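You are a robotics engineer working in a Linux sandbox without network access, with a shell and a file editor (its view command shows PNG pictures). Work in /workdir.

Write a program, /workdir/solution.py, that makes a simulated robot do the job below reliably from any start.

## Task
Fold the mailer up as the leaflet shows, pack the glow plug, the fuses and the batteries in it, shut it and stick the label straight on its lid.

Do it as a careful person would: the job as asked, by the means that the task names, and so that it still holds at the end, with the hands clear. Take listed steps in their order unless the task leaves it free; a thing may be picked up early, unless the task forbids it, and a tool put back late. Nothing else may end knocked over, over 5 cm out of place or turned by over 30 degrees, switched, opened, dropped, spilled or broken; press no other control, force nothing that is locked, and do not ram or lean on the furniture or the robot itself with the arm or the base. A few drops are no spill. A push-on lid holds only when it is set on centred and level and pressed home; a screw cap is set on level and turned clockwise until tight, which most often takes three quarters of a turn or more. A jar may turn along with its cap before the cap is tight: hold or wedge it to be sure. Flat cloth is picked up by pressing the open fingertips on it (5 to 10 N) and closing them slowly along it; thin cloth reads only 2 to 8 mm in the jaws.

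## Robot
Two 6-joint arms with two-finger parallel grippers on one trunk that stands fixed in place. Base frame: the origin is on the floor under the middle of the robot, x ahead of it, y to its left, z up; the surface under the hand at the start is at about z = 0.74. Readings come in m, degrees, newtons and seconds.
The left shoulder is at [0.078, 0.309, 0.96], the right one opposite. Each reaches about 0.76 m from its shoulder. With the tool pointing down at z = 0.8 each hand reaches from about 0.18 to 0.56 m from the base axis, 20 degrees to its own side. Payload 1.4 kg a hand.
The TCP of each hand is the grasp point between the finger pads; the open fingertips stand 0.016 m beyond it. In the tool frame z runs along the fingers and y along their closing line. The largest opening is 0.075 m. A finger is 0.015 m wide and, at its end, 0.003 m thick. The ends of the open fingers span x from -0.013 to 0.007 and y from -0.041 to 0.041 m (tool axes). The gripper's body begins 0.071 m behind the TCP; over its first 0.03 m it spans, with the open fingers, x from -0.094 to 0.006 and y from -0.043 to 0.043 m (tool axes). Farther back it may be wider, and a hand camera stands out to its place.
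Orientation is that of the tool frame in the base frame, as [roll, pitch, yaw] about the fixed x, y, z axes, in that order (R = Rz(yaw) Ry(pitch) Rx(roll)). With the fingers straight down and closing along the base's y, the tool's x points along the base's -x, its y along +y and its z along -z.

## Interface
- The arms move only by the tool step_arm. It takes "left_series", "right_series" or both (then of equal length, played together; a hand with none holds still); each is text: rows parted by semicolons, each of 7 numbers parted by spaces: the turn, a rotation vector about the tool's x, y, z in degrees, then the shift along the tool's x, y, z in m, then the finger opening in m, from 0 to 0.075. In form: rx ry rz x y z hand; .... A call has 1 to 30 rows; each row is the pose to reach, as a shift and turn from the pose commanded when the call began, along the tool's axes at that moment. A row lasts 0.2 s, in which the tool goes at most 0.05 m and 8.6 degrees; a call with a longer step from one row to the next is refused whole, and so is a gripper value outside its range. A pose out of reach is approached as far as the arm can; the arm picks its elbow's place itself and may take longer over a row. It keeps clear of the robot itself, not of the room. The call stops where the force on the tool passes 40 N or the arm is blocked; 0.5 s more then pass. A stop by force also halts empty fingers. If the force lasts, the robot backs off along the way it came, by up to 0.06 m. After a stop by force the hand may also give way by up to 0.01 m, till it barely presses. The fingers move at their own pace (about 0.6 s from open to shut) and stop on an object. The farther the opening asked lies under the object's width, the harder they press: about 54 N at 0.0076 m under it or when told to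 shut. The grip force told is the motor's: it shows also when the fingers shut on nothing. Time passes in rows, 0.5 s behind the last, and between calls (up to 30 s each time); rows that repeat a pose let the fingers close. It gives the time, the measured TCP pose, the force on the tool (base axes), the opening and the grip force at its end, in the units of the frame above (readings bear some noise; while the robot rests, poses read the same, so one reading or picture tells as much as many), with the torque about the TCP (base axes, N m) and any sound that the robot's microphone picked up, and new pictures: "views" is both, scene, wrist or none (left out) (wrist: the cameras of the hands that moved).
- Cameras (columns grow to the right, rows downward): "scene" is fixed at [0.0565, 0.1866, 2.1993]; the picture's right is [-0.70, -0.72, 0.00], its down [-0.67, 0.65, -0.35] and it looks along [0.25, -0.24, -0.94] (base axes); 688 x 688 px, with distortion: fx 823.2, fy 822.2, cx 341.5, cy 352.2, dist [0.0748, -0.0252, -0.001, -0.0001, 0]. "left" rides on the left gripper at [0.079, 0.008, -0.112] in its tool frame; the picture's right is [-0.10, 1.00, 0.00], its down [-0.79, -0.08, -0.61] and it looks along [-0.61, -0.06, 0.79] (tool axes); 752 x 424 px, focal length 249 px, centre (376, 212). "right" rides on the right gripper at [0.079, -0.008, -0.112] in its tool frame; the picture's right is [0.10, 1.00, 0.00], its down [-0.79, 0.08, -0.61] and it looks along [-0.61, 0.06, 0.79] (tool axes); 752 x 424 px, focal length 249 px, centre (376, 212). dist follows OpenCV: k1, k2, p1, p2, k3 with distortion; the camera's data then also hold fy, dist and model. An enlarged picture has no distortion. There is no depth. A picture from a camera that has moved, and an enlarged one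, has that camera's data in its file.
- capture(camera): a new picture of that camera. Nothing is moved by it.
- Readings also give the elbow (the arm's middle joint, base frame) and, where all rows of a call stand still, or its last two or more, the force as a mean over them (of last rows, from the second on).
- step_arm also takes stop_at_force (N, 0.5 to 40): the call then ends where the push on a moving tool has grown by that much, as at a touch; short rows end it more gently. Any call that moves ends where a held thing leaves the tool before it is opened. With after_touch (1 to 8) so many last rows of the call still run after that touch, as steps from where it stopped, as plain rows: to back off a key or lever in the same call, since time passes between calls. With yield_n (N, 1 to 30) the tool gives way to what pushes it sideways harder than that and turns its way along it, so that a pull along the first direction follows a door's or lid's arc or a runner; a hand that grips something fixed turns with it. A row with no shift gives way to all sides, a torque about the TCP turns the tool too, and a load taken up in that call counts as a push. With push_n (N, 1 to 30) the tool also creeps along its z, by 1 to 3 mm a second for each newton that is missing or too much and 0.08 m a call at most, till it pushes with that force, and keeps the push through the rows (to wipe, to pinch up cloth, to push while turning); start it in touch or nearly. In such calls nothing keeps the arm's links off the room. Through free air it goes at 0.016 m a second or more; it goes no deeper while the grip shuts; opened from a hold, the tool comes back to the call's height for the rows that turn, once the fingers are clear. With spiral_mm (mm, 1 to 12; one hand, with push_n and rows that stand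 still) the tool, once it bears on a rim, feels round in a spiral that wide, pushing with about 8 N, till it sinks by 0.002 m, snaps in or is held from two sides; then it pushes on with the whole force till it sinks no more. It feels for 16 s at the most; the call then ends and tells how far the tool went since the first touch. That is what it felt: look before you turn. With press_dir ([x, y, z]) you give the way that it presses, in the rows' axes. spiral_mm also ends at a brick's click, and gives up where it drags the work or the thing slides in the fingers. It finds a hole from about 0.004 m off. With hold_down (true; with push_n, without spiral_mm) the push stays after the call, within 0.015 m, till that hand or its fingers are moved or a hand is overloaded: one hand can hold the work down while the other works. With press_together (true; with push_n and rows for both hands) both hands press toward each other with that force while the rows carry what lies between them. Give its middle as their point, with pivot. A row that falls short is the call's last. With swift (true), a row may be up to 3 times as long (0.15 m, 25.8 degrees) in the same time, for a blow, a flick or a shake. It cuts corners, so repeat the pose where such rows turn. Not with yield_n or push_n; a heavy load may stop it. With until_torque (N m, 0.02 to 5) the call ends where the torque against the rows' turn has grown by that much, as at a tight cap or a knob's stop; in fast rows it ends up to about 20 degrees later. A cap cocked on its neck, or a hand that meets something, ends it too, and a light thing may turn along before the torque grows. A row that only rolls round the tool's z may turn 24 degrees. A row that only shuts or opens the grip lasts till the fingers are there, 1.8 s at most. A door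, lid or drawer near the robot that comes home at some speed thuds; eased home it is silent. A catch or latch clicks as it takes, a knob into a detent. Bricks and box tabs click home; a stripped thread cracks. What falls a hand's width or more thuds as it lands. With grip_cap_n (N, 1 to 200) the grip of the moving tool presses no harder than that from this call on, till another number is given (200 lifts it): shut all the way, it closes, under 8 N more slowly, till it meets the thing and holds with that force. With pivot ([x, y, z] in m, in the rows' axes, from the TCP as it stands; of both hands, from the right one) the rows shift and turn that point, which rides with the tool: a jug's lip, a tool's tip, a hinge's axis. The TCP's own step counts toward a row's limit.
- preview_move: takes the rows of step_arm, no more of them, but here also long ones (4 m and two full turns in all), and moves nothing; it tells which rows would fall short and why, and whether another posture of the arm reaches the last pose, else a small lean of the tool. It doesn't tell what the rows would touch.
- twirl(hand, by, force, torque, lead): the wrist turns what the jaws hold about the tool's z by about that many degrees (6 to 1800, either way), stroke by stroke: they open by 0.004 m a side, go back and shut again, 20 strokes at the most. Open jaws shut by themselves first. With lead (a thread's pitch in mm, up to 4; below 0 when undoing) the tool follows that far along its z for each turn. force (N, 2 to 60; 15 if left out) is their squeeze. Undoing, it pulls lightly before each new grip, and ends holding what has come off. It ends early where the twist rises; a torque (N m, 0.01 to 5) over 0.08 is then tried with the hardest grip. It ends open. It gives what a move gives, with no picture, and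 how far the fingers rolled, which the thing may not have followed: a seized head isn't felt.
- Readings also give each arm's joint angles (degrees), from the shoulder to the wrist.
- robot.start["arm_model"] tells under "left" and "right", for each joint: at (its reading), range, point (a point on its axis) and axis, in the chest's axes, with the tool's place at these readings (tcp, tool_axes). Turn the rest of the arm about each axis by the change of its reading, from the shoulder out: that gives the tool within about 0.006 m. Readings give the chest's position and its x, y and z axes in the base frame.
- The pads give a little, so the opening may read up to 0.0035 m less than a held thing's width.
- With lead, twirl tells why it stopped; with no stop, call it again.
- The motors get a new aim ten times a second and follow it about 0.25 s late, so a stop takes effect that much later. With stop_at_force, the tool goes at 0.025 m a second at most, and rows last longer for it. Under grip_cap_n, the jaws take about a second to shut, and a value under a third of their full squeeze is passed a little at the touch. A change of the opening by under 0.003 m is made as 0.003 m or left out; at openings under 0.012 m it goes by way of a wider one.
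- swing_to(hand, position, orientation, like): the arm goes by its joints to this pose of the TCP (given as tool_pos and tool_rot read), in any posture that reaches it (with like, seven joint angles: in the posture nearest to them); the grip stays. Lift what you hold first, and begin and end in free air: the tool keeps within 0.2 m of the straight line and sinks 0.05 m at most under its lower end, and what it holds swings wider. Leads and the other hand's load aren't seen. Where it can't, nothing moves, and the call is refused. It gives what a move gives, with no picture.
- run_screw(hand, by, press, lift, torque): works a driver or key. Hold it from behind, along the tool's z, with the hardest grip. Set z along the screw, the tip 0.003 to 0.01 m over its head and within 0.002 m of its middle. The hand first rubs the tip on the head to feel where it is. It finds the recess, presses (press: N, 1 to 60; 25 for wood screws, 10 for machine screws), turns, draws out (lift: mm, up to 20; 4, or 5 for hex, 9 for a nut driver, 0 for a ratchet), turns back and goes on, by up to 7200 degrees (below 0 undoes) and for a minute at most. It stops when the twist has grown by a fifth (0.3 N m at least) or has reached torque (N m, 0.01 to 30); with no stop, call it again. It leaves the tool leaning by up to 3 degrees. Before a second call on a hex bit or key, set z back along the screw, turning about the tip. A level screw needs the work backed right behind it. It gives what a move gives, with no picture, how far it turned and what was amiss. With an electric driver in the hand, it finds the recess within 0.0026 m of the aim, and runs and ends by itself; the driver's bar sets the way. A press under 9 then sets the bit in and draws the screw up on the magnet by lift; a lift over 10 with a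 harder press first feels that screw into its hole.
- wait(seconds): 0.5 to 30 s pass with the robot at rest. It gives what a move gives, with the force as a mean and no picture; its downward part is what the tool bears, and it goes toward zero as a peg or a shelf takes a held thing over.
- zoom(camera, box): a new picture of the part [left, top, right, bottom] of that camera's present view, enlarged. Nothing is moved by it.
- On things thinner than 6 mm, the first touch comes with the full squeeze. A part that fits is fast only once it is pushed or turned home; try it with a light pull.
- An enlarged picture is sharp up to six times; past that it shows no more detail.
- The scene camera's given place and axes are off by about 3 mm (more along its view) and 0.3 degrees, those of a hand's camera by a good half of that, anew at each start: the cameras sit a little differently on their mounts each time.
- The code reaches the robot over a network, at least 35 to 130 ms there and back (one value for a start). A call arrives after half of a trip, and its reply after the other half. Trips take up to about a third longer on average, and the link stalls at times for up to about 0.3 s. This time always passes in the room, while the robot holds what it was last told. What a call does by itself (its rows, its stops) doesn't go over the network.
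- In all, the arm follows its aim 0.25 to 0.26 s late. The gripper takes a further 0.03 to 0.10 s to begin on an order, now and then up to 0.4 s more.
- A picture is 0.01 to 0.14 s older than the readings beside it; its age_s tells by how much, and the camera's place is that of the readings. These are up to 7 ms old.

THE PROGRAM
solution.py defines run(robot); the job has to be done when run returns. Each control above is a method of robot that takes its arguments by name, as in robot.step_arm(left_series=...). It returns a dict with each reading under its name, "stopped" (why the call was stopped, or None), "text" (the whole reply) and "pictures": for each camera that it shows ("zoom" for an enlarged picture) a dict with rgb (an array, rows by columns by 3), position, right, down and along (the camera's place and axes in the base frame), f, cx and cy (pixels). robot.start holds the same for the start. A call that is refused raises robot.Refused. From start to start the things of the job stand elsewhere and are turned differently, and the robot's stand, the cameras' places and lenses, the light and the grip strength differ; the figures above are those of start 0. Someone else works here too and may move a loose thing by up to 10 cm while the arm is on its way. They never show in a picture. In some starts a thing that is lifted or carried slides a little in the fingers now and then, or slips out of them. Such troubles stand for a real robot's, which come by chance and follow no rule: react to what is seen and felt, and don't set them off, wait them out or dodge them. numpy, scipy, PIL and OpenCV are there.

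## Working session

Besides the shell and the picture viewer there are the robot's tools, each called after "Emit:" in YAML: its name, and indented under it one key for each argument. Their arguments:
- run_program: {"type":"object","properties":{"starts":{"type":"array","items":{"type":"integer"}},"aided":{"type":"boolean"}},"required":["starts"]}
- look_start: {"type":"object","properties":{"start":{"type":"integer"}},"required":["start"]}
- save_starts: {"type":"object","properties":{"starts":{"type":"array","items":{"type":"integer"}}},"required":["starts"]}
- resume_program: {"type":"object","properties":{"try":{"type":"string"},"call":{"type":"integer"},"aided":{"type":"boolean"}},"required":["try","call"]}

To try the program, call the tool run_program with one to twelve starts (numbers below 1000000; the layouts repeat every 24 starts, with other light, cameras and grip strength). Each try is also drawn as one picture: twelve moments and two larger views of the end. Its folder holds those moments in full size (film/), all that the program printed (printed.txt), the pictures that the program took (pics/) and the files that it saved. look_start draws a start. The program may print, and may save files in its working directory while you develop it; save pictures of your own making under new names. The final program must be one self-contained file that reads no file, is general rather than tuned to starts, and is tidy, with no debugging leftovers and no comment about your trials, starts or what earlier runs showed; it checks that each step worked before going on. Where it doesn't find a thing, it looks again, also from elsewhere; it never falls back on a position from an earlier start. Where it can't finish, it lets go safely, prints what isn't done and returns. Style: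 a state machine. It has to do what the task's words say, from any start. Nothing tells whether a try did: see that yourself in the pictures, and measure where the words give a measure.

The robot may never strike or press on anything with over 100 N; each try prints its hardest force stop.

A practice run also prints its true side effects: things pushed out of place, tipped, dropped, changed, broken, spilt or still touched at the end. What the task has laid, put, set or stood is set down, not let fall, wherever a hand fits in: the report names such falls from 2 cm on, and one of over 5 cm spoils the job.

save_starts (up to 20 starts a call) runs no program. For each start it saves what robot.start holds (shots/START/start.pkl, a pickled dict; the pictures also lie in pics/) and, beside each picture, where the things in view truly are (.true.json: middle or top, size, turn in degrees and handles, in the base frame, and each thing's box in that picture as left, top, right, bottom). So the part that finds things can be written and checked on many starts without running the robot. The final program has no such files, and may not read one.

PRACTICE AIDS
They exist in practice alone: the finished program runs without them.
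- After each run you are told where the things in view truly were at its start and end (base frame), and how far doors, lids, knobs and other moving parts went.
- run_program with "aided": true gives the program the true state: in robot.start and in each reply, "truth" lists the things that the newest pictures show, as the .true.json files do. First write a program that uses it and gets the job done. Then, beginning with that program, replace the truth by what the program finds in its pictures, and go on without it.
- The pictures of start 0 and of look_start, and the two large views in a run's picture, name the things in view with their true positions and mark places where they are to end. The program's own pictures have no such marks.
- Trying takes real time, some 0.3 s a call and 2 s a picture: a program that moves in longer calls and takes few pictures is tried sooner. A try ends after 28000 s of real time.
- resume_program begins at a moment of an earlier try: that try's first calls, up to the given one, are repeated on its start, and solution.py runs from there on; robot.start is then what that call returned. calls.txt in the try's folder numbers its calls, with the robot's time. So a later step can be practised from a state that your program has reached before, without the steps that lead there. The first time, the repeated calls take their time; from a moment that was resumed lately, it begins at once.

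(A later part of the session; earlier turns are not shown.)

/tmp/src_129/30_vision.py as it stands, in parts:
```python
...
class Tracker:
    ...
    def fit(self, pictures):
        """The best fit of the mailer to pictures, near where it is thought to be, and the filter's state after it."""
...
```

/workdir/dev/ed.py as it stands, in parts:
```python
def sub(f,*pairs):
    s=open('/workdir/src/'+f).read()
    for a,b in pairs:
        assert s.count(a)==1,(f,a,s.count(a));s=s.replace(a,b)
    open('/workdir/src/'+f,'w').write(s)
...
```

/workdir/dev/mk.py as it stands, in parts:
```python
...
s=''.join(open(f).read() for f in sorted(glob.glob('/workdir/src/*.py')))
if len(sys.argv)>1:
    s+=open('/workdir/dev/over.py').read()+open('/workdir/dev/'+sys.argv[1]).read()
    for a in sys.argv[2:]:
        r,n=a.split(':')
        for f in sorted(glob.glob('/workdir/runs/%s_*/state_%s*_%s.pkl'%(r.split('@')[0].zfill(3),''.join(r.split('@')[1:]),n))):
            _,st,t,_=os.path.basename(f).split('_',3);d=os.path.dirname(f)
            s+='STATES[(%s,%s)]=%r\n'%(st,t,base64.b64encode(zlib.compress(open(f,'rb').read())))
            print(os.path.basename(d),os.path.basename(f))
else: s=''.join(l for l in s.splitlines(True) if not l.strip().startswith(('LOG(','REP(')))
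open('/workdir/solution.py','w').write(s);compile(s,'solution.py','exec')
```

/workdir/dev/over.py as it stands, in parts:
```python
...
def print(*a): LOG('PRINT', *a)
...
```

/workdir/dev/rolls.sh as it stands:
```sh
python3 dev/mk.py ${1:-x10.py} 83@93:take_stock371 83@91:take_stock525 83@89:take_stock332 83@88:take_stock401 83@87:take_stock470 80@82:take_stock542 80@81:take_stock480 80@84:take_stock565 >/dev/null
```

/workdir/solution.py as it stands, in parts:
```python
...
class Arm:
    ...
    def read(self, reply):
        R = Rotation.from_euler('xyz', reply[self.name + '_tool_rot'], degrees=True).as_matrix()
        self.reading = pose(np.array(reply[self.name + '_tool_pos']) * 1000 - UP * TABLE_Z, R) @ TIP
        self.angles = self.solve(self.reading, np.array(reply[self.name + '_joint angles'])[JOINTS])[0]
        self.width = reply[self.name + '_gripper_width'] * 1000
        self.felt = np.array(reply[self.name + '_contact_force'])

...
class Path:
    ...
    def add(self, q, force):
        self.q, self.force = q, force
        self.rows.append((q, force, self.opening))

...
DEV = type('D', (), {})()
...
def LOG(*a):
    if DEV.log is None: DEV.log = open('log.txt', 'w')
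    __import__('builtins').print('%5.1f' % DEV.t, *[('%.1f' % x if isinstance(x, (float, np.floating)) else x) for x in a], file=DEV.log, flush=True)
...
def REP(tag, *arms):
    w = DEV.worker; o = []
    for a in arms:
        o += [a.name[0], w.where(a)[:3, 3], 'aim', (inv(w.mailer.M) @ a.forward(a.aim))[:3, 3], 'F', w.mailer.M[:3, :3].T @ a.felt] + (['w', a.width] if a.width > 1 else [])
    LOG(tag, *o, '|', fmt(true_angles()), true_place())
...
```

```bash
cd /workdir && cat src/30_vision.py
```

```text
# ---------------------------------------------------------------- pictures

class Picture:
    """One picture with its camera's data, and the colour measures that tell card from the rest."""

    def __init__(self, data, camera, arm):
        self.camera = camera
        self.rgb = np.asarray(data['rgb'])
        self.size = np.array(self.rgb.shape[1::-1])
        self.focal = np.array([data['f'], data.get('fy', data['f'])])
        self.centre = np.array([data['cx'], data['cy']]) - 0.5
        self.distortion = data.get('dist')
        self.pose = pose(np.array(data['position']) * 1000 - UP * TABLE_Z,
                         rigid([data['right'], data['down'], data['along']]))
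        self.log = np.log(cv2.GaussianBlur(self.rgb.astype(np.float32), (0, 0), 0.8) + 10)
        self.light = self.log.mean(2)
        self.warmth = self.log[..., 0] - self.log[..., 2]
        counts, edges = np.histogram(self.warmth[self.light > 4.2], np.arange(-0.4, 0.4, 0.02))
        self.card_warmth = edges[counts.argmax()] + 0.25
        self.dark = 3.8 if camera == 'scene' else np.median(self.light[300:380, 320:430]) + 0.35
        self.own_hand = np.zeros_like(self.light)       # where the hand that carries the camera hides the view
        for part in hand_parts(arm.width) if arm else ():
            corners = self.pixels(apply(arm.reading, part), self.pose).round().astype(np.int32)
            cv2.fillConvexPoly(self.own_hand, cv2.convexHull(corners), 1)
        self.own_hand = cv2.dilate(self.own_hand, np.ones((7, 7)))

    def pixels(self, X, C):
        """Where points appear to a camera whose pose, in the points' frame, is C."""
        Y = (X - C[:3, 3]) @ C[:3, :3]
        x = Y[..., :2] / np.maximum(Y[..., 2:], 1)
        if self.distortion is not None:
            k1, k2, p1, p2, k3 = self.distortion
            r, a, b = np.minimum((x * x).sum(-1, keepdims=True), 1), x[..., :1], x[..., 1:]
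            x = x * (1 + k1 * r + k2 * r ** 2 + k3 * r ** 3) + np.concatenate(
                [2 * p1 * a * b + p2 * (r + 2 * a * a), p1 * (r + 2 * b * b) + 2 * p2 * a * b], -1)
        return x * self.focal + self.centre

    def is_card(self):
        green = (self.log[..., 0] - self.log[..., 1]) / np.maximum(self.warmth, 0.01)
        return (self.warmth > self.card_warmth) & (self.warmth < self.card_warmth + 0.75) & (green < 0.6) & (self.light > 3.8)

    def shows(self, U, border=3):
        return ((U > border) & (U < self.size - 1 - border)).all(-1)

    @staticmethod
    def sample(layer, U):
        return map_coordinates(layer, [U[..., 1], U[..., 0]], order=1, mode='nearest')


def edge_places(angles, chosen, faces):
    """Edge samples in the mailer's frame, on the given faces of the card, and their panels' axes."""
    frames = panel_frames(angles)
    F = np.array([frames[name] for name in PANELS])[EDGE_PANEL[chosen]]
    local = EDGE_POINT[chosen] + np.outer(faces, UP * HALF)
    return np.einsum('nij,nj->ni', F[:, :3, :3], local) + F[:, :3, 3], F[:, :3, :3]


def edges_in_view(picture, C, angles):
    """The edge samples a camera sees: number, face, pixel, outward normal, and whether no card lies behind."""
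    eye, frames = C[:3, 3], panel_frames(angles)
    X, R = edge_places(angles, slice(None), np.zeros(len(EDGE_PANEL)))
    distance = np.linalg.norm(eye - X, axis=1)
    facing = ((eye - X) * R[:, :, 2]).sum(1) / distance
    faces = np.sign(facing)
    X = X + faces[:, None] * HALF * R[:, :, 2]
    U = picture.pixels(X, C)
    along = picture.pixels(X + np.einsum('nij,nj->ni', R, EDGE_TANGENT), C) - U
    out = picture.pixels(X + np.einsum('nij,nj->ni', R, EDGE_OUT), C) - U
    length = np.linalg.norm(along, axis=1) + 1e-9
    N = np.c_[along[:, 1], -along[:, 0]] / length[:, None]
    N *= np.sign((N * out).sum(1))[:, None]
    folded = np.array([abs(angles.get(name, 0)) > 35 for name in PANELS])[EDGE_PANEL]
    seen = np.flatnonzero(((X - eye) @ C[:3, 2] > 25) & picture.shows(U) & (abs(facing) > 0.08)
                          & (length * distance > 0.25 * picture.focal[0]) & (folded | ~EDGE_IS_CREASE))
    seen = seen[(1 - card_met(frames, eye, X[seen], EDGE_PANEL[seen])[0]) * distance[seen] < 1.5]
    beyond = X[seen] + (N[seen] @ C[:3, :2].T) * (3.5 + distance[seen, None] / picture.focal[0])
    return seen, faces[seen], U[seen], N[seen], card_met(frames, eye, beyond)[1] < 0


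def edge_candidates(picture, U, N, rim, reach):
    """Along each normal: where edges lie, how strong they are, and whether a hand hides the place."""
    s = np.arange(-reach - 1.5, reach + 1.6, 0.5)
    line = U[:, None] + s[None, :, None] * N[:, None]
    warmth, light = picture.sample(picture.warmth, line), picture.sample(picture.light, line)
    card = (warmth > picture.card_warmth) & (light > 3.4)
    rim_step = (warmth[:, :-4] - warmth[:, 4:]) * card[:, :-4]
    inner_step = 2 * abs(light[:, :-4] - light[:, 4:]) * card[:, :-4]
    step = np.where(rim[:, None], rim_step, inner_step)
    before, middle, after = step[:, :-2], step[:, 1:-1], step[:, 2:]
    own_hand = picture.sample(picture.own_hand, line) > 0.5
    peak = (middle >= before) & (middle > after) & (middle > 0.12) & ~own_hand[:, 3:-3]
    place = s[3:-3] + 0.25 * (before - after) / np.minimum(before - 2 * middle + after, -1e-6)
    hidden = (own_hand | (light < picture.dark) & ~card)[:, abs(s) < 4].any(1)
    return np.where(peak, place, 0), peak * np.minimum(middle / 0.25, 1), hidden


class View:
    """A picture and the pose that its camera is thought to have in the mailer's frame."""

    def __init__(self, picture, C):
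        self.picture, self.C = picture, C
        self.pivot = np.zeros(3) if picture.camera == 'scene' else C[:3, 3] + 150 * C[:3, 2]

    def nudged(self, x):
        R = turn(x[3:6])
        return pose(self.pivot + R @ (self.C[:3, 3] - self.pivot) + x[:3], R @ self.C[:3, :3])

    def nudge_to(self, C):
        D = C @ inv(self.C)
        return np.r_[apply(D, self.pivot) - self.pivot, turn_of(D[:3, :3])]


class EdgeFit:
    """Fits the cameras' poses in the mailer's frame, and the loose creases' angles, to the edges in pictures."""

    def __init__(self, views, spread, angles, loose, nudges, reaches):
        self.views, self.first_angles, self.loose, self.n = views, angles, dict(loose), len(spread)
        self.x = np.r_[nudges, np.zeros(len(loose))]
        self.prior = np.diag(np.r_[np.zeros(self.n), [1 / loose[name] ** 2 for name in self.loose]])
        self.prior[:self.n, :self.n] = np.linalg.inv(spread)
        for reach in reaches:
            self.improve(reach)
        self.angles = self.angles_at(self.x[self.n:])
        self.merit = self.matched - self.missed - self.x @ self.prior @ self.x

    def angles_at(self, changes):
        return {**self.first_angles, **{name: self.first_angles[name] + c for name, c in zip(self.loose, changes)}}

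    def evidence(self, number, reach):
        """For the edges in one view: their Jacobian, which are rims, and what the picture has near them."""
        view, columns = self.views[number], np.r_[6 * number:6 * number + 6, self.n:len(self.x)]
        x = self.x[columns]
        edges = edges_in_view(view.picture, view.nudged(x), self.angles_at(x[6:]))
        seen, faces, U, N, rim = [part[edges[-1] | (reach <= 12)] for part in edges]

        def offsets(x):
            X = edge_places(self.angles_at(x[6:]), seen, faces)[0]
            return ((view.picture.pixels(X, view.nudged(x)) - U) * N).sum(1)

        J = np.zeros((len(seen), len(self.x)))
        J[:, columns] = slope(offsets, x)
        return (J, rim, *edge_candidates(view.picture, U, N, rim, reach), EDGE_PANEL[seen], U, np.full(len(U), number))

    def improve(self, reach):
        parts = zip(*[self.evidence(number, reach) for number in range(len(self.views))])
        J, rim, place, strength, hidden, panel, U, number = map(np.concatenate, parts)
        change, each = np.zeros(len(self.x)), np.arange(len(J))
        for scale in reach * np.array([0.7, 0.5, 0.4, 0.3, 0.3]):
            score = strength / (1 + ((place - (J @ change)[:, None]) / scale) ** 2) ** 2
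            best = score.argmax(1)
            weight = score[each, best] * np.where(rim, 1, 0.5) / (4 * scale ** 2 + 1)
            H = J.T @ (J * weight[:, None]) + self.prior
            change = np.linalg.solve(H, J.T @ (weight * place[each, best]) - self.prior @ self.x)
        self.x = self.x + change
        self.covariance = np.linalg.inv(H)
        good = (strength[each, best] > 0) & (abs(place[each, best] - J @ change) < 1.5)
        bad = ~good & ~hidden & rim
        self.matched, self.missed = int(good.sum()), int(bad.sum())
        self.astray = [name for n, name in enumerate(PANELS) if bad[panel == n].sum() > 10 + (good & rim)[panel == n].sum()]
        self.marks = U, good, rim, hidden, number


# ---------------------------------------------------------------- what is known

UNSURE = 10     # a crease's doubt from which on any angle is tried for it


def shapes(name):
    """The angles that are worth trying for a crease, for a side's three creases together, and for the lid with its flap."""
    side, _, part = name.partition(' ')
    if part == 'outer':
        return [{side + ' outer': outer, side + ' top': top, side + ' inner': inner} for outer, top, inner in
                ((0, 14, 0), (18, 16, 4), (35, 20, 8), (52, 22, 10), (52, 38, 40), (55, 48, 62), (72, 45, 50), (90, 50, 50), (90, 84, 96))]
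    ajar = [{'lid': angle, 'flap': 58} for angle in range(20, 71, 10) if name == 'lid']
    return [] if part in ('top', 'inner') else [{name: angle} for angle in range(0, 111, 10)] + ajar


class Tracker:
    """A Kalman filter on the arms' joint offsets, the cameras' mounts and the mailer's place; and its creases."""

    OFFSETS = {'left': slice(0, 6), 'right': slice(9, 15)}
    MOUNTS = {'left': slice(6, 9), 'right': slice(15, 18)}
    SCENE, PLACE = slice(18, 24), slice(24, 27)
    MEANS = {'left': slice(27, 33), 'right': slice(33, 39)}     # about these the offsets vary with the posture
    VARIATION = 0.9
    UNMODELLED = np.array([1.0, 1.0, 1.0, 0.25, 0.25, 0.25])
    SURPRISE = np.diag(([1.0] * 6 + [0] * 3) * 2 + [0] * 6 + [6, 6, 2] + [0] * 12) ** 2

    def __init__(self, rig):
        self.rig = rig
        self.x = np.zeros(39)
        self.P = np.diag(([0] * 6 + [1.2] * 3) * 2 + [3, 3, 5, 0.3, 0.3, 0.3, 100, 100, 30] + [1.2, 1.2, 1.5, 2, 2, 2] * 2) ** 2
        for name in HANDS:
            self.drift(name, 0)
        self.angles = {name: 0.0 for name in PANELS[1:]}
        self.doubt = {name: 0.0 for name in PANELS[1:]}
        self.fixed = set()      # the creases that are locked
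        self.postures = {name: arm.angles for name, arm in rig.arms.items()}

    @property
    def M(self):
        return flat_pose(*self.x[self.PLACE])

    def place(self, x, y, yaw, shift=10, twist=3):
        """The mailer is now about here."""
        self.x[self.PLACE] = x, y, yaw
        self.P[self.PLACE, :] = self.P[:, self.PLACE] = 0
        self.disturb(shift, twist)

    def follow(self, spot, place, twist):
        """A spot of the mailer has been taken to this place, and the mailer turned by this much."""
        yaw = self.x[self.PLACE][2] + twist
        self.place(*(place - turn(UP * yaw) @ spot)[:2], yaw)

    def disturb(self, shift, twist):
        self.P[self.PLACE, self.PLACE] += np.diag([shift, shift, twist]) ** 2

    def drift(self, name, kept):
        """An arm has moved: its offsets keep only this share of their difference from their means."""
        joints, F = self.OFFSETS[name], np.eye(len(self.x))
        F[joints, joints], F[joints, self.MEANS[name]] = np.eye(6) * kept, np.eye(6) * (1 - kept)
        self.x, self.P = F @ self.x, F @ self.P @ F.T
        self.P[joints, joints] += np.eye(6) * (1 - kept ** 2) * self.VARIATION ** 2

    def camera(self, picture, x=None):
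        """The true pose of the camera that has just taken this picture."""
        x = self.x if x is None else x
        if picture.camera == 'scene':
            error = x[self.SCENE]
            return picture.pose @ pose(error[:3], turn(error[3:]))
        arm = self.rig.arms[picture.camera]
        mount = inv(arm.forward(arm.angles)) @ picture.pose
        return arm.true_pose(x[self.OFFSETS[arm.name]]) @ mount @ pose(x[self.MOUNTS[arm.name]])

    def search(self, picture, middle, span, twist):
        """The place (x, y, yaw) within these bounds at which the mailer's shape covers the most card."""
        C = self.camera(picture)
        frames = panel_frames(self.angles)
        X, R = edge_places(self.angles, slice(None, None, 5), np.zeros(len(EDGE_PANEL[::5])))
        out = np.einsum('nij,nj->ni', R, EDGE_OUT[::5])
        bare = card_met(frames, apply(inv(self.M), C[:3, 3]), X + 12 * out)[1] < 0
        points = np.vstack([X - 12 * out, (X + 12 * out)[bare]])
        weights = np.r_[np.ones(len(X)), -np.ones(bare.sum())]
        card = np.where(picture.is_card(), 1, -0.4).astype(np.float32)

        def best(middle, span, twist, step):
            blur = 0.4 * step * picture.focal[0] / np.linalg.norm(C[:3, 3] - [*middle[:2], 0])
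            layer = cv2.copyMakeBorder(cv2.GaussianBlur(card, (0, 0), blur), 1, 1, 1, 1, cv2.BORDER_CONSTANT, 0)
            steps = np.arange(-span, span + 1, step)
            places = np.array([(middle[0] + x, middle[1] + y, 0) for x in steps for y in steps])
            found = []
            for yaw in middle[2] + np.arange(-twist, twist + 1, step / 2):
                U = picture.pixels(places[:, None] + points @ turn(UP * yaw).T, C)
                U = np.clip(U + 1.5, 0, picture.size + 1).astype(int)
                scores = layer[U[..., 1], U[..., 0]] @ weights
                found.append((scores.max(), *places[scores.argmax(), :2], yaw))
            return sorted(found, reverse=True)

        return max(best(rough[1:], 18, 9, 6)[0] for rough in best(middle, span, twist, 20)[:5])[1:]

    def expect(self, angles, doubt):
        """These creases have been bent, to about these angles."""
        for name in set(angles) - self.fixed:
            self.angles[name], self.doubt[name] = angles[name], max(doubt, self.doubt[name])

    def know(self, angles, doubt):
        """These creases are held at these angles; without any doubt, for good."""
        self.angles.update(angles)
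        self.doubt.update(dict.fromkeys(angles, doubt))
        self.fixed.update(angles if doubt == 0 else ())

    def fit(self, pictures):
        """The best fit of the mailer to pictures, near where it is thought to be, and the filter's state after it."""
        def relative(picture, x):
            return inv(flat_pose(*x[self.PLACE])) @ self.camera(picture, x)

        views = [View(picture, relative(picture, self.x)) for picture in pictures]
        J = slope(lambda x: np.concatenate([view.nudge_to(relative(view.picture, x)) for view in views]), self.x)
        loose = {name: max(doubt, 3) for name, doubt in self.doubt.items()
                 if name not in self.fixed and (doubt > 1.5 or abs(self.angles[name]) > 8)}
        guesses = []
        for P, reaches, odds in ((self.P, [12], 15), (self.P + self.SURPRISE, [30, 20, 12], 0), (self.P + self.SURPRISE, [12], 0)):
            spread = J @ P @ J.T + np.diag(np.tile(self.UNMODELLED, len(views)) ** 2)
            fit = EdgeFit(views, spread, self.angles, loose, np.zeros(len(J)), reaches + [8, 5, 3, 3])
            guesses.append((fit.merit + odds, fit, P, spread))
        _, fit, P, spread = max(guesses, key=lambda guess: guess[0])
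        for name in PANELS[1:]:
            if loose.get(name, 0) >= UNSURE or name in set(fit.astray) - self.fixed and fit.matched > fit.missed:
                for shape in shapes(name):
                    if max(abs(angle - fit.angles[crease]) for crease, angle in shape.items()) > 5:
                        loose.update({crease: max(6, loose.get(crease, 0)) for crease in shape})
                        other = EdgeFit(views, spread, {**fit.angles, **shape}, loose, fit.x[:fit.n], [8, 8, 5, 3, 3])
                        fit = other if other.merit > fit.merit + 8 and other.matched > fit.matched + 4 else fit
        gain = P @ J.T @ np.linalg.inv(spread)
        return fit, self.x + gain @ fit.x[:fit.n], P - gain @ (spread - fit.covariance[:fit.n, :fit.n]) @ gain.T

    def observe(self, *pictures):
        """Fits the mailer to pictures just taken, seeks it if it is not where it was, and tells whether it was found."""
        for name in [picture.camera for picture in pictures if picture.camera in HANDS]:
            now = self.rig.arms[name].angles
            moved, self.postures[name] = abs(now - self.postures[name]), now
            self.drift(name, 1 / np.hypot(1, 0.11 + 0.014 * moved + 0.009 * moved.max()))
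        known = self.x.copy(), self.P.copy()
        fit, x, P = self.fit(pictures)
        for camera in ('scene',) + HANDS:
            if fit.missed > 0.25 * fit.matched:
                self.place(*self.search(self.rig.picture(camera), known[0][self.PLACE], 120, 90), 8, 3)
                other = self.fit(pictures)
                fit, x, P = other if other[0].merit > fit.merit + 30 else (fit, x, P)
        self.last_fit = fit
        if fit.matched < 50 or fit.missed > 0.45 * fit.matched:
            self.x, self.P = known
            return False
        self.x, self.P = x, P
        self.angles.update(fit.angles)
        for (name, doubt), variance in zip(fit.loose.items(), fit.covariance.diagonal()[fit.n:]):
            self.doubt[name] = min(doubt, 3 * variance ** 0.5 + 0.2 * doubt)
        for name, arm in self.rig.arms.items():
            change = self.x[self.OFFSETS[name]] - arm.offset
            arm.offset, arm.aim = arm.offset + change, arm.aim + change
        return True
```

```bash
cd /workdir && sed -n 75,105p dev/over.py && cat dev/ed.py && python3 -c "import pyflakes; print(pyflakes.__version__)"; python3 -c "import pylint"; grep -n "LOG(\|REP(" src/*.py
```

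```text
    if not DEV.pics: return
    pic = DEV.scene; p = w.mailer.M[:3, 3] + UP * 40 if p is None else p
    u = pic.pixels(p, pic.pose); r = r * pic.focal[0] / np.linalg.norm(p - pic.pose[:3, 3])
    w.rig.robot.zoom(camera='scene', box=[int(max(0, u[0] - r)), int(max(0, u[1] - r)), int(min(688, u[0] + r)), int(min(688, u[1] + r))])
_observe = Tracker.observe
def observe(self, *pictures):
    if not getattr(DEV, 'dry', 0):
        os.makedirs('obs', exist_ok=True); b = io.BytesIO()
        Pk(b).dump((self, [({k: getattr(p, k) for k in ('camera', 'focal', 'centre', 'distortion', 'pose')}, cv2.imencode('.png', p.rgb)[1]) for p in pictures], DEV.live))
        open('obs/%03d.pkl' % (DEV.k + 1), 'wb').write(b.getvalue())
    before = self.x[24:27].copy(); A = dict(self.angles); t0 = time.time(); ok = _observe(self, *pictures); f = self.last_fit; DEV.k += 1
    for p in pictures:
        if p.camera == 'scene': DEV.scene = Picture.__new__(Picture); DEV.scene.__dict__ = {k: getattr(p, k) for k in ('pose', 'focal', 'centre', 'distortion')}
    T = true_angles(); d = self.x[24:27] - before
    LOG('  see%d' % DEV.k, ''.join(p.camera[0] for p in pictures), 'ok' if ok else 'FAIL', '%d/%d' % (f.matched, f.missed), 'd%.0f,%.0f,%.0f' % tuple(d), *([f.x[:f.n], time.time() - t0] if DEV.more else []),
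        *['%s=%.0f(%s)' % (short(n), f.angles[n], '%.0f' % T[n] if n in T else '') for n in A if abs(f.angles[n] - A[n]) > 2 or abs(f.angles[n] - T.get(n, f.angles[n])) > 3])
    os.makedirs('fit', exist_ok=True); cv2.imwrite('fit/%03d.jpg' % DEV.k, drawfit(pictures, f))
    return ok
def drawfit(pictures, f):
    I = [p.rgb[..., ::-1].copy() for p in pictures]
    for u, g, s, h, n in zip(*f.marks): cv2.circle(I[n], tuple(np.round(u).astype(int).tolist()), 1, ((0, 255, 0) if s else (255, 200, 0)) if g else ((128, 128, 128) if h else (0, 0, 255) if s else (255, 0, 255)), -1)
    return np.hstack([cv2.resize(i, (i.shape[1] * I[0].shape[0] // i.shape[0], I[0].shape[0])) for i in I])
Tracker.observe = observe
_play = Rig.play
def play(self, *paths, **options):
    from scipy.spatial import cKDTree
    w = DEV.worker; n = max(len(p.rows) for p in paths); worst = [(999, 0), (999, 0, ''), (999, 0)]
    for p in paths: p.dwell(n - len(p.rows))
    for i in range(n):
        H = {a.name: apply(a.forward(a.aim), hull(a.opening)) for a in self.arms.values()}
        for p in paths:
def sub(f,*pairs):
    s=open('/workdir/src/'+f).read()
    for a,b in pairs:
        assert s.count(a)==1,(f,a,s.count(a));s=s.replace(a,b)
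    open('/workdir/src/'+f,'w').write(s)
def cut(f,a,b,new):
    s=open('/workdir/src/'+f).read();i=s.index(a);j=len(s) if b is None else s.index(b,i)
    open('/workdir/src/'+f,'w').write(s[:i]+new+s[j:])
src/40_skills.py:100:        LOG(*['   !route', arm.name, max(p[0] for p in paths), enough, start[:3, 3], T[:3, 3], who()]) if paths and max(p[0] for p in paths) < enough else 0
src/40_skills.py:122:                LOG('RESYNC', arm.name, arm.slack, (arm.true_pose() - T)[:3, 3])
src/40_skills.py:162:        REP('hold', arm)
src/40_skills.py:169:        REP('pinched', arm)
src/40_skills.py:191:            REP('clamped r%d est %.1f %.1f' % (reach, self.angles['front'], self.angles['back']), arm)
src/40_skills.py:212:        LOG('   set_walls roll %.1f change %.1f' % (bearing(spans[1]) - bearing(spans[0]), change))
src/40_skills.py:245:        LOG('touch', bend.crease, error, 'F', self.mailer.M[:3, :3].T @ arm.felt)
src/40_skills.py:267:            REP('   stroke %.0f/%.0f off %.0f push %.1f out %.1f' % (reached, mark, misses.min(), bend.push, bend.outward), arm)
src/40_skills.py:291:            REP('   dwell', arm)
src/40_skills.py:315:            REP('prise', arm)
src/40_skills.py:321:            REP('prised', arm)
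src/40_skills.py:339:            REP('rolled', arm)
src/40_skills.py:346:        REP('up', arm)
src/40_skills.py:359:            REP('at155 est %.1f %.1f' % (self.angles['front'], self.angles['back']), arm, self.hand[-move.sign])
src/40_skills.py:366:        REP('curled', arm)
src/40_skills.py:401:        REP('squeezed', arm)
src/40_skills.py:407:        REP('regripped %d' % pinch, arm)
src/40_skills.py:409:        REP('slid', arm)
src/40_skills.py:446:        REP('turned %d' % far, arm)
src/40_skills.py:472:        REP('landed', arm)
src/40_skills.py:478:        REP('over', arm)
src/40_skills.py:517:        LOG('landed', *[((arm.true_pose() - track[0])[:3, 3], arm.felt) for arm, track in tracks])
src/40_skills.py:529:            REP('hauling lag %s' % [round(np.linalg.norm(lag)) for _, lag in lags], *[arm for arm, _ in lags])
src/40_skills.py:588:        LOG('tracks', *[(arm.name, (inv(self.mailer.M) @ track[0])[:2, 3], track[0][:2, 3], track[-1][:2, 3], len(track), round(bearing(track[0][:3, 0])), round(np.degrees(np.arccos(-track[0][2, 2])))) for arm, track in tracks])
src/40_skills.py:596:            LOG('hauled', self.mailer.x[24:27], true_place())
src/45_goods.py:60:        LOG('  spot', thing.name, picture.camera, None if T is None else (T[:3, 3], round(bearing(T[:3, 0]))))
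src/45_goods.py:135:        LOG('dragged', carton.T[:3, 3], arm.true_pose()[2, 3])
src/45_goods.py:162:        LOG('gripped', carton.name, arm.width, apply(inv(carton.T), arm.true_pose()[:3, 3]))
src/45_goods.py:172:        REP('set', arm)
src/45_goods.py:211:        LOG('inside', [carton.packed for carton in self.cartons], None if T is None else (T[:3, 3], bearing(T[:3, 0])))
src/45_goods.py:223:        REP('pushed', arm)
src/45_goods.py:242:        LOG(dev_snap('astride'))
src/45_goods.py:244:        LOG(dev_snap('taken'))
src/45_goods.py:246:        LOG(dev_snap('shut'))
src/45_goods.py:248:        LOG('peeled', arm.width, dev_snap('peeled'))
src/45_goods.py:264:        REP('laid', arm)
src/45_goods.py:280:        REP('wiped', arm)
src/45_goods.py:288:            LOG('  on lid', camera, None if T is None else (T[:3, 3], bearing(T[:3, 0])))
src/50_plan.py:84:                LOG('site', goal[:2, 3], bearing(goal[:3, 0]), [(short(move.bend.crease), move.goal, int(self.margin(goal, move.keys, move.bend.rest))) for move in moves[:count]])
src/50_plan.py:131:                LOG('lift', carton.name, way[0][:2, 3], way[-1][:2, 3], round(cost))
src/50_plan.py:134:                LOG('drag', carton.name, way[0][:2, 3], way[-1][:2, 3], round(cost), 'blocked' * int(blocked))
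src/50_plan.py:160:        LOG('label plan', max(options, key=lambda option: option[0])[:2])
src/60_job.py:39:            LOG('TROUBLE', state, repr(trouble), __import__('traceback').format_exc() if isinstance(trouble, ValueError) else '')
src/60_job.py:123:        LOG('move', self.wanted[0][:2, 3], bearing(self.wanted[0][:3, 0]), '->', self.wanted[-1][:2, 3], bearing(self.wanted[-1][:3, 0]))Traceback (most recent call last):
  File "<string>", line 1, in <module>
    import pyflakes; print(pyflakes.__version__)
    ^^^^^^^^^^^^^^^
ModuleNotFoundError: No module named 'pyflakes'
Traceback (most recent call last):
  File "<string>", line 1, in <module>
    import pylint
ModuleNotFoundError: No module named 'pylint'
```

```bash
cd /workdir && cat src/00_geom.py src/20_model.py
```

```text
"""Folds a roll-end mailer, packs three cartons in it, shuts it and labels it.

Lengths are in millimetres, angles in degrees and forces in newtons; heights count from the table top.
The mailer's frame has its origin under the middle of the base, +y towards the lid and +x to the right.
A hand's pose is that of the middle of its fingertips, with the tool's axes.
"""
import re
from collections import Counter
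from itertools import product, takewhile

import cv2
import numpy as np
from scipy.ndimage import map_coordinates
from scipy.spatial import cKDTree
from scipy.spatial.transform import Rotation

TABLE_Z = 740.0
UP = np.array([0.0, 0.0, 1.0])
HANDS = ('left', 'right')


class Trouble(Exception):
    """A step did not go as it should."""


class OutOfReach(Trouble):
    """A hand cannot get to where a step needs it."""

    def __init__(self, arm):
        super().__init__('the %s hand cannot reach its place' % arm.name)


# ---------------------------------------------------------------- geometry

def sin(a):
    return np.sin(np.radians(a))


def cos(a):
    return np.cos(np.radians(a))


def wrap(a, period=360):
    return (a + period / 2) % period - period / 2


def unit(v):
    return np.asarray(v, float) / np.linalg.norm(v)


def heading(a):
    return np.array([cos(a), sin(a), 0.0])


def bearing(v):
    return np.degrees(np.arctan2(v[1], v[0]))


def turn(v):
    """Rotation matrix of a rotation vector."""
    return cv2.Rodrigues(np.radians(np.asarray(v, float)))[0]


def turn_of(R):
    return np.degrees(Rotation.from_matrix(R).as_rotvec())


def pose(p=(0, 0, 0), R=None):
    T = np.eye(4)
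    T[:3, 3] = p
    if R is not None:
        T[:3, :3] = R
    return T


def flat_pose(x, y, yaw):
    return pose([x, y, 0], turn(UP * yaw))


def inv(T):
    return pose(-T[:3, :3].T @ T[:3, 3], T[:3, :3].T)


def apply(T, X):
    return np.asarray(X, float) @ T[:3, :3].T + T[:3, 3]


def shifted(T, v):
    return pose(T[:3, 3] + v, T[:3, :3])


def blend(A, B, t):
    return pose(A[:3, 3] + (B[:3, 3] - A[:3, 3]) * t, A[:3, :3] @ turn(turn_of(A[:3, :3].T @ B[:3, :3]) * t))


def gap(A, B):
    """Distance and angle between two poses."""
    return np.linalg.norm(A[:3, 3] - B[:3, 3]), np.linalg.norm(turn_of(A[:3, :3].T @ B[:3, :3]))


def rigid(axes):
    u, _, v = np.linalg.svd(np.array(axes, float).T)
    return u @ v


def attitude(camera, *leans):
    """Fingers down and the camera at a bearing; then the hand's top leans, by (bearing, angle) in turn."""
    R = np.column_stack([heading(camera), heading(camera - 90), -UP])
    for towards, angle in leans:
        R = turn(heading(towards + 90) * angle) @ R
    return R


def rectangle(x0, x1, y0, y1):
    return np.array([(x0, y0), (x1, y0), (x1, y1), (x0, y1)], float)


def outside(outline, X):
    """How far points lie outside a convex, anticlockwise outline (negative: inside)."""
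    edge = np.roll(outline, -1, 0) - outline
    normal = np.c_[edge[:, 1], -edge[:, 0]] / np.linalg.norm(edge, axis=1)[:, None]
    return (X[..., :2] @ normal.T - (outline * normal).sum(1)).max(-1)


def slope(f, x, h=0.05):
    """Jacobian by differences."""
    y = f(x)
    return np.array([(f(x + h * e) - y) / h for e in np.eye(len(x))]).T


# ---------------------------------------------------------------- the mailer's shape

HALF = 1.4      # half the thickness of the card


def quarter(x, y, r, first):
    return [(x + r * cos(a), y + r * sin(a)) for a in first + np.linspace(0, 90, 5)]


def cut_pattern():
    """For each panel: its parent, a point on its crease, the way away from the crease, and its outline."""
    flap = [(-77.7, 224.3), (77.7, 224.3)] + quarter(55.7, 255, 22, 0) + quarter(-55.7, 255, 22, 90)
    ear = [(90, 60), (138.5, 60), (142.5, 64), (142.5, 97), (118, 111), (90, 113)]
    wing = [(82, 117), (95, 120.3), (105, 127.3), (115, 139), (131.5, 163.5), (131.5, 201), (82, 218)]
    inner = [(158, -54), (214.7, -51), (214.7, 51), (158, 54)]
    panels = {'base': (None, (0, 0), (0, 1), rectangle(-93.2, 93.2, -56.6, 56.6)),
              'front': ('base', (0, -56.6), (0, -1), rectangle(-90, 90, -114.8, -56.6)),
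              'back': ('base', (0, 56.6), (0, 1), rectangle(-90, 90, 56.6, 114.8)),
              'lid': ('back', (0, 114.8), (0, 1), rectangle(-82, 82, 114.8, 224.3)),
              'flap': ('lid', (0, 224.3), (0, 1), flap)}
    for s, side in ((1, 'right '), (-1, 'left ')):
        def mirrored(outline, t=1):
            return (np.array(outline) * (s, t))[::s * t]
        panels[side + 'front ear'] = ('front', (s * 90, 0), (s, 0), mirrored(ear, -1))
        panels[side + 'back ear'] = ('back', (s * 90, 0), (s, 0), mirrored(ear))
        panels[side + 'outer'] = ('base', (s * 93.2, 0), (s, 0), mirrored(rectangle(93.2, 151.2, -58.2, 58.2)))
        panels[side + 'top'] = (side + 'outer', (s * 151.2, 0), (s, 0), mirrored(rectangle(151.2, 158, -55, 55)))
        panels[side + 'inner'] = (side + 'top', (s * 158, 0), (s, 0), mirrored(inner))
        panels[side + 'wing'] = ('lid', (s * 82, 0), (s, 0), mirrored(wing))
    return ({n: p[0] for n, p in panels.items()}, {n: np.r_[p[1], 0.0] for n, p in panels.items()},
            {n: np.r_[p[2], 0.0] for n, p in panels.items()}, {n: np.array(p[3], float) for n, p in panels.items()})


PARENT, CREASE, AWAY, OUTLINE = cut_pattern()
PANELS = list(PARENT)
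SLOTS = [rectangle(x - 2.2, x + 2.2, y - 12, y + 12) for x in (-86.2, 86.2) for y in (-30, 30)]


def panel_frames(angles):
    """Where each panel's flat coordinates lie in the mailer's frame at these crease angles."""
    frames = {'base': pose(UP * HALF)}
    for name in PANELS[1:]:
        away = AWAY[name]
        R = turn(np.array([away[1], -away[0], 0]) * angles[name])
        frames[name] = frames[PARENT[name]] @ pose(CREASE[name] - R @ CREASE[name], R)
    return frames


def edge_samples(spacing=4):
    """Points along all cut edges and creases: panel number, place, tangent, outward normal, is a crease."""
    samples = []
    loops = [(name, OUTLINE[name], 1) for name in PANELS] + [('base', slot, -1) for slot in SLOTS]
    for name, outline, sign in loops:
        joined = [other for other in PANELS if PARENT[other] == name or PARENT[name] == other]
        for a, b in zip(outline, np.roll(outline, -1, 0)):
            along = unit(b - a)
            out = sign * np.array([along[1], -along[0]])
            n = max(1, int(np.linalg.norm(b - a) / spacing))
            for p in a + np.outer((np.arange(n) + 0.5) / n, b - a):
                notch = name == 'front' and abs(p[0]) < 12 and p[1] < -114
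                tab = name.endswith('inner') and abs(p[0]) > 214 and 18 < abs(p[1]) < 42
                beyond = [other for other in joined if outside(OUTLINE[other], p + out / 2) < 0]
                if not notch and beyond in ([], [PARENT[name]]):
                    samples.append([PANELS.index(name), *(p + out * 3 * tab), 0, *along, 0, *out, 0, len(beyond)])
    samples = np.array(samples)
    return samples[:, 0].astype(int), samples[:, 1:4], samples[:, 4:7], samples[:, 7:10], samples[:, 10] > 0


EDGE_PANEL, EDGE_POINT, EDGE_TANGENT, EDGE_OUT, EDGE_IS_CREASE = edge_samples()


def card_met(frames, eye, X, skip=None):
    """For rays from the eye through points X: how far along (1 at X) each first meets card, and which panel."""
    depth, which = np.full(len(X), np.inf), np.full(len(X), -1)
    for i, name in enumerate(PANELS):
        back = inv(frames[name])
        origin = apply(back, eye)
        rays = apply(back, X) - origin
        t = (np.sign(origin[2]) * HALF - origin[2]) / np.where(abs(rays[:, 2]) < 1e-9, 1e-9, rays[:, 2])
        spot = origin + t[:, None] * rays
        met = (t > 0) & (t < depth) & (outside(OUTLINE[name], spot) < 0)
        if name == 'base':
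            met &= outside(SLOTS[-1], abs(spot)) > 0
        if skip is not None:
            met &= skip != i
        depth[met], which[met] = t[met], i
    return depth, which



def card_distance(angles, X):
    """How near points in the mailer's frame come to the card."""
    nearest = np.inf
    for name, F in panel_frames(angles).items():
        Y = apply(inv(F), X)
        Y = Y[abs(Y[:, 2]) < 40]
        nearest = min(nearest, np.hypot(np.maximum(outside(OUTLINE[name], Y), 0), Y[:, 2]).min(initial=40))
    return nearest
```

```bash
cd /workdir && python3 - <<'E'
import sys; sys.path.insert(0,'dev')
from ed import *
sub('30_vision.py',
 ("EDGE_PANEL[seen], U, np.full(len(U), number))","EDGE_PANEL[seen])"),
 ("J, rim, place, strength, hidden, panel, U, number = map","J, rim, place, strength, hidden, panel = map"),
 ("        self.marks = U, good, rim, hidden, number\n",""),
 ("        self.last_fit = fit\n",""),
 ("\n# ---------------------------------------------------------------- pictures","\n\n# ---------------------------------------------------------------- pictures"))
sub('20_model.py',("\n\n\n\ndef card_distance","\n\n\ndef card_distance"))
s=open('dev/mk.py').read()
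s=s.replace("if len(sys.argv)>1:\n","""if len(sys.argv)>1:
    for a,b in (("EDGE_PANEL[seen])\\n\\n    def improve","EDGE_PANEL[seen], U, np.full(len(U), number))\\n\\n    def improve"),("hidden, panel = map","hidden, panel, U, number = map"),("        self.matched, self.missed = int","        self.marks = U, good, rim, hidden, number\\n        self.matched, self.missed = int"),("        if fit.matched < 50 or","        self.last_fit = fit\\n        if fit.matched < 50 or")):
        assert s.count(a)==1,a;s=s.replace(a,b)
""")
open('dev/mk.py','w').write(s)
E
python3 dev/mk.py x9.py && python3 dev/mk.py && cat > dev/lint.py <<'E'
import ast,re,collections,sys
s=open('/workdir/solution.py').read();t=ast.parse(s)
# unused locals
for f in ast.walk(t):
    if isinstance(f,(ast.FunctionDef,)):
        st=collections.Counter();ld=collections.Counter()
        for n in ast.walk(f):
            if isinstance(n,ast.Name): (st if isinstance(n.ctx,ast.Store) else ld)[n.id]+=1
        for a in f.args.args+f.args.kwonlyargs:
            if a.arg!='self' and not ld[a.arg]: print('unused arg',f.name,a.arg)
        for v in st:
            if not ld[v] and v!='_': print('unused local',f.name,v)
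words=collections.Counter(re.findall(r'[A-Za-z_]\w*',s))
for n in ast.walk(t):
    if isinstance(n,(ast.FunctionDef,ast.ClassDef)) and words[n.name]<2: print('unused def',n.name)
    if isinstance(n,(ast.Import,ast.ImportFrom)):
        for a in n.names:
            if words[a.asname or a.name]<2: print('unused import',a.name)
st=set();ld=set()
for n in ast.walk(t):
    if isinstance(n,ast.Attribute): (st if isinstance(n.ctx,ast.Store) else ld).add(n.attr)
print('attrs never read',st-ld)
for n in t.body:
    if isinstance(n,ast.Assign):
        for x in ast.walk(n):
            if isinstance(x,ast.Name) and isinstance(x.ctx,ast.Store) and words[x.id]<2: print('unused const',x.id)
L=s.splitlines()
print('lines',len(L),'longest',max(map(len,L)),'over140',sum(len(l)>140 for l in L))
for i,l in enumerate(L):
    if l.rstrip()!=l: print('trailing',i+1)
    if l.startswith(('def ','class ','# ---')) and i>3 and (L[i-1] or (L[i-2] and not L[i-2].startswith('# ---')) or not L[i-3] and not L[i-2]): print('spacing',i+1,l)
print(re.findall(r'.*(?:LOG|REP|DEV|truth|print\().*',s))
E
python3 dev/lint.py
```

```text
unused arg plausible picture
unused arg plausible C
unused arg plausible T
unused arg distance T
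unused arg opening angle
unused local aside along
unused arg opening angle
unused arg opening angle
unused arg outcome angle
attrs never read set()
lines 2745 longest 157 over140 8
["            print('Stopped:', reason)", "            print('Not done:', work)", "            print('The hands are not clear:', trouble)"]
```

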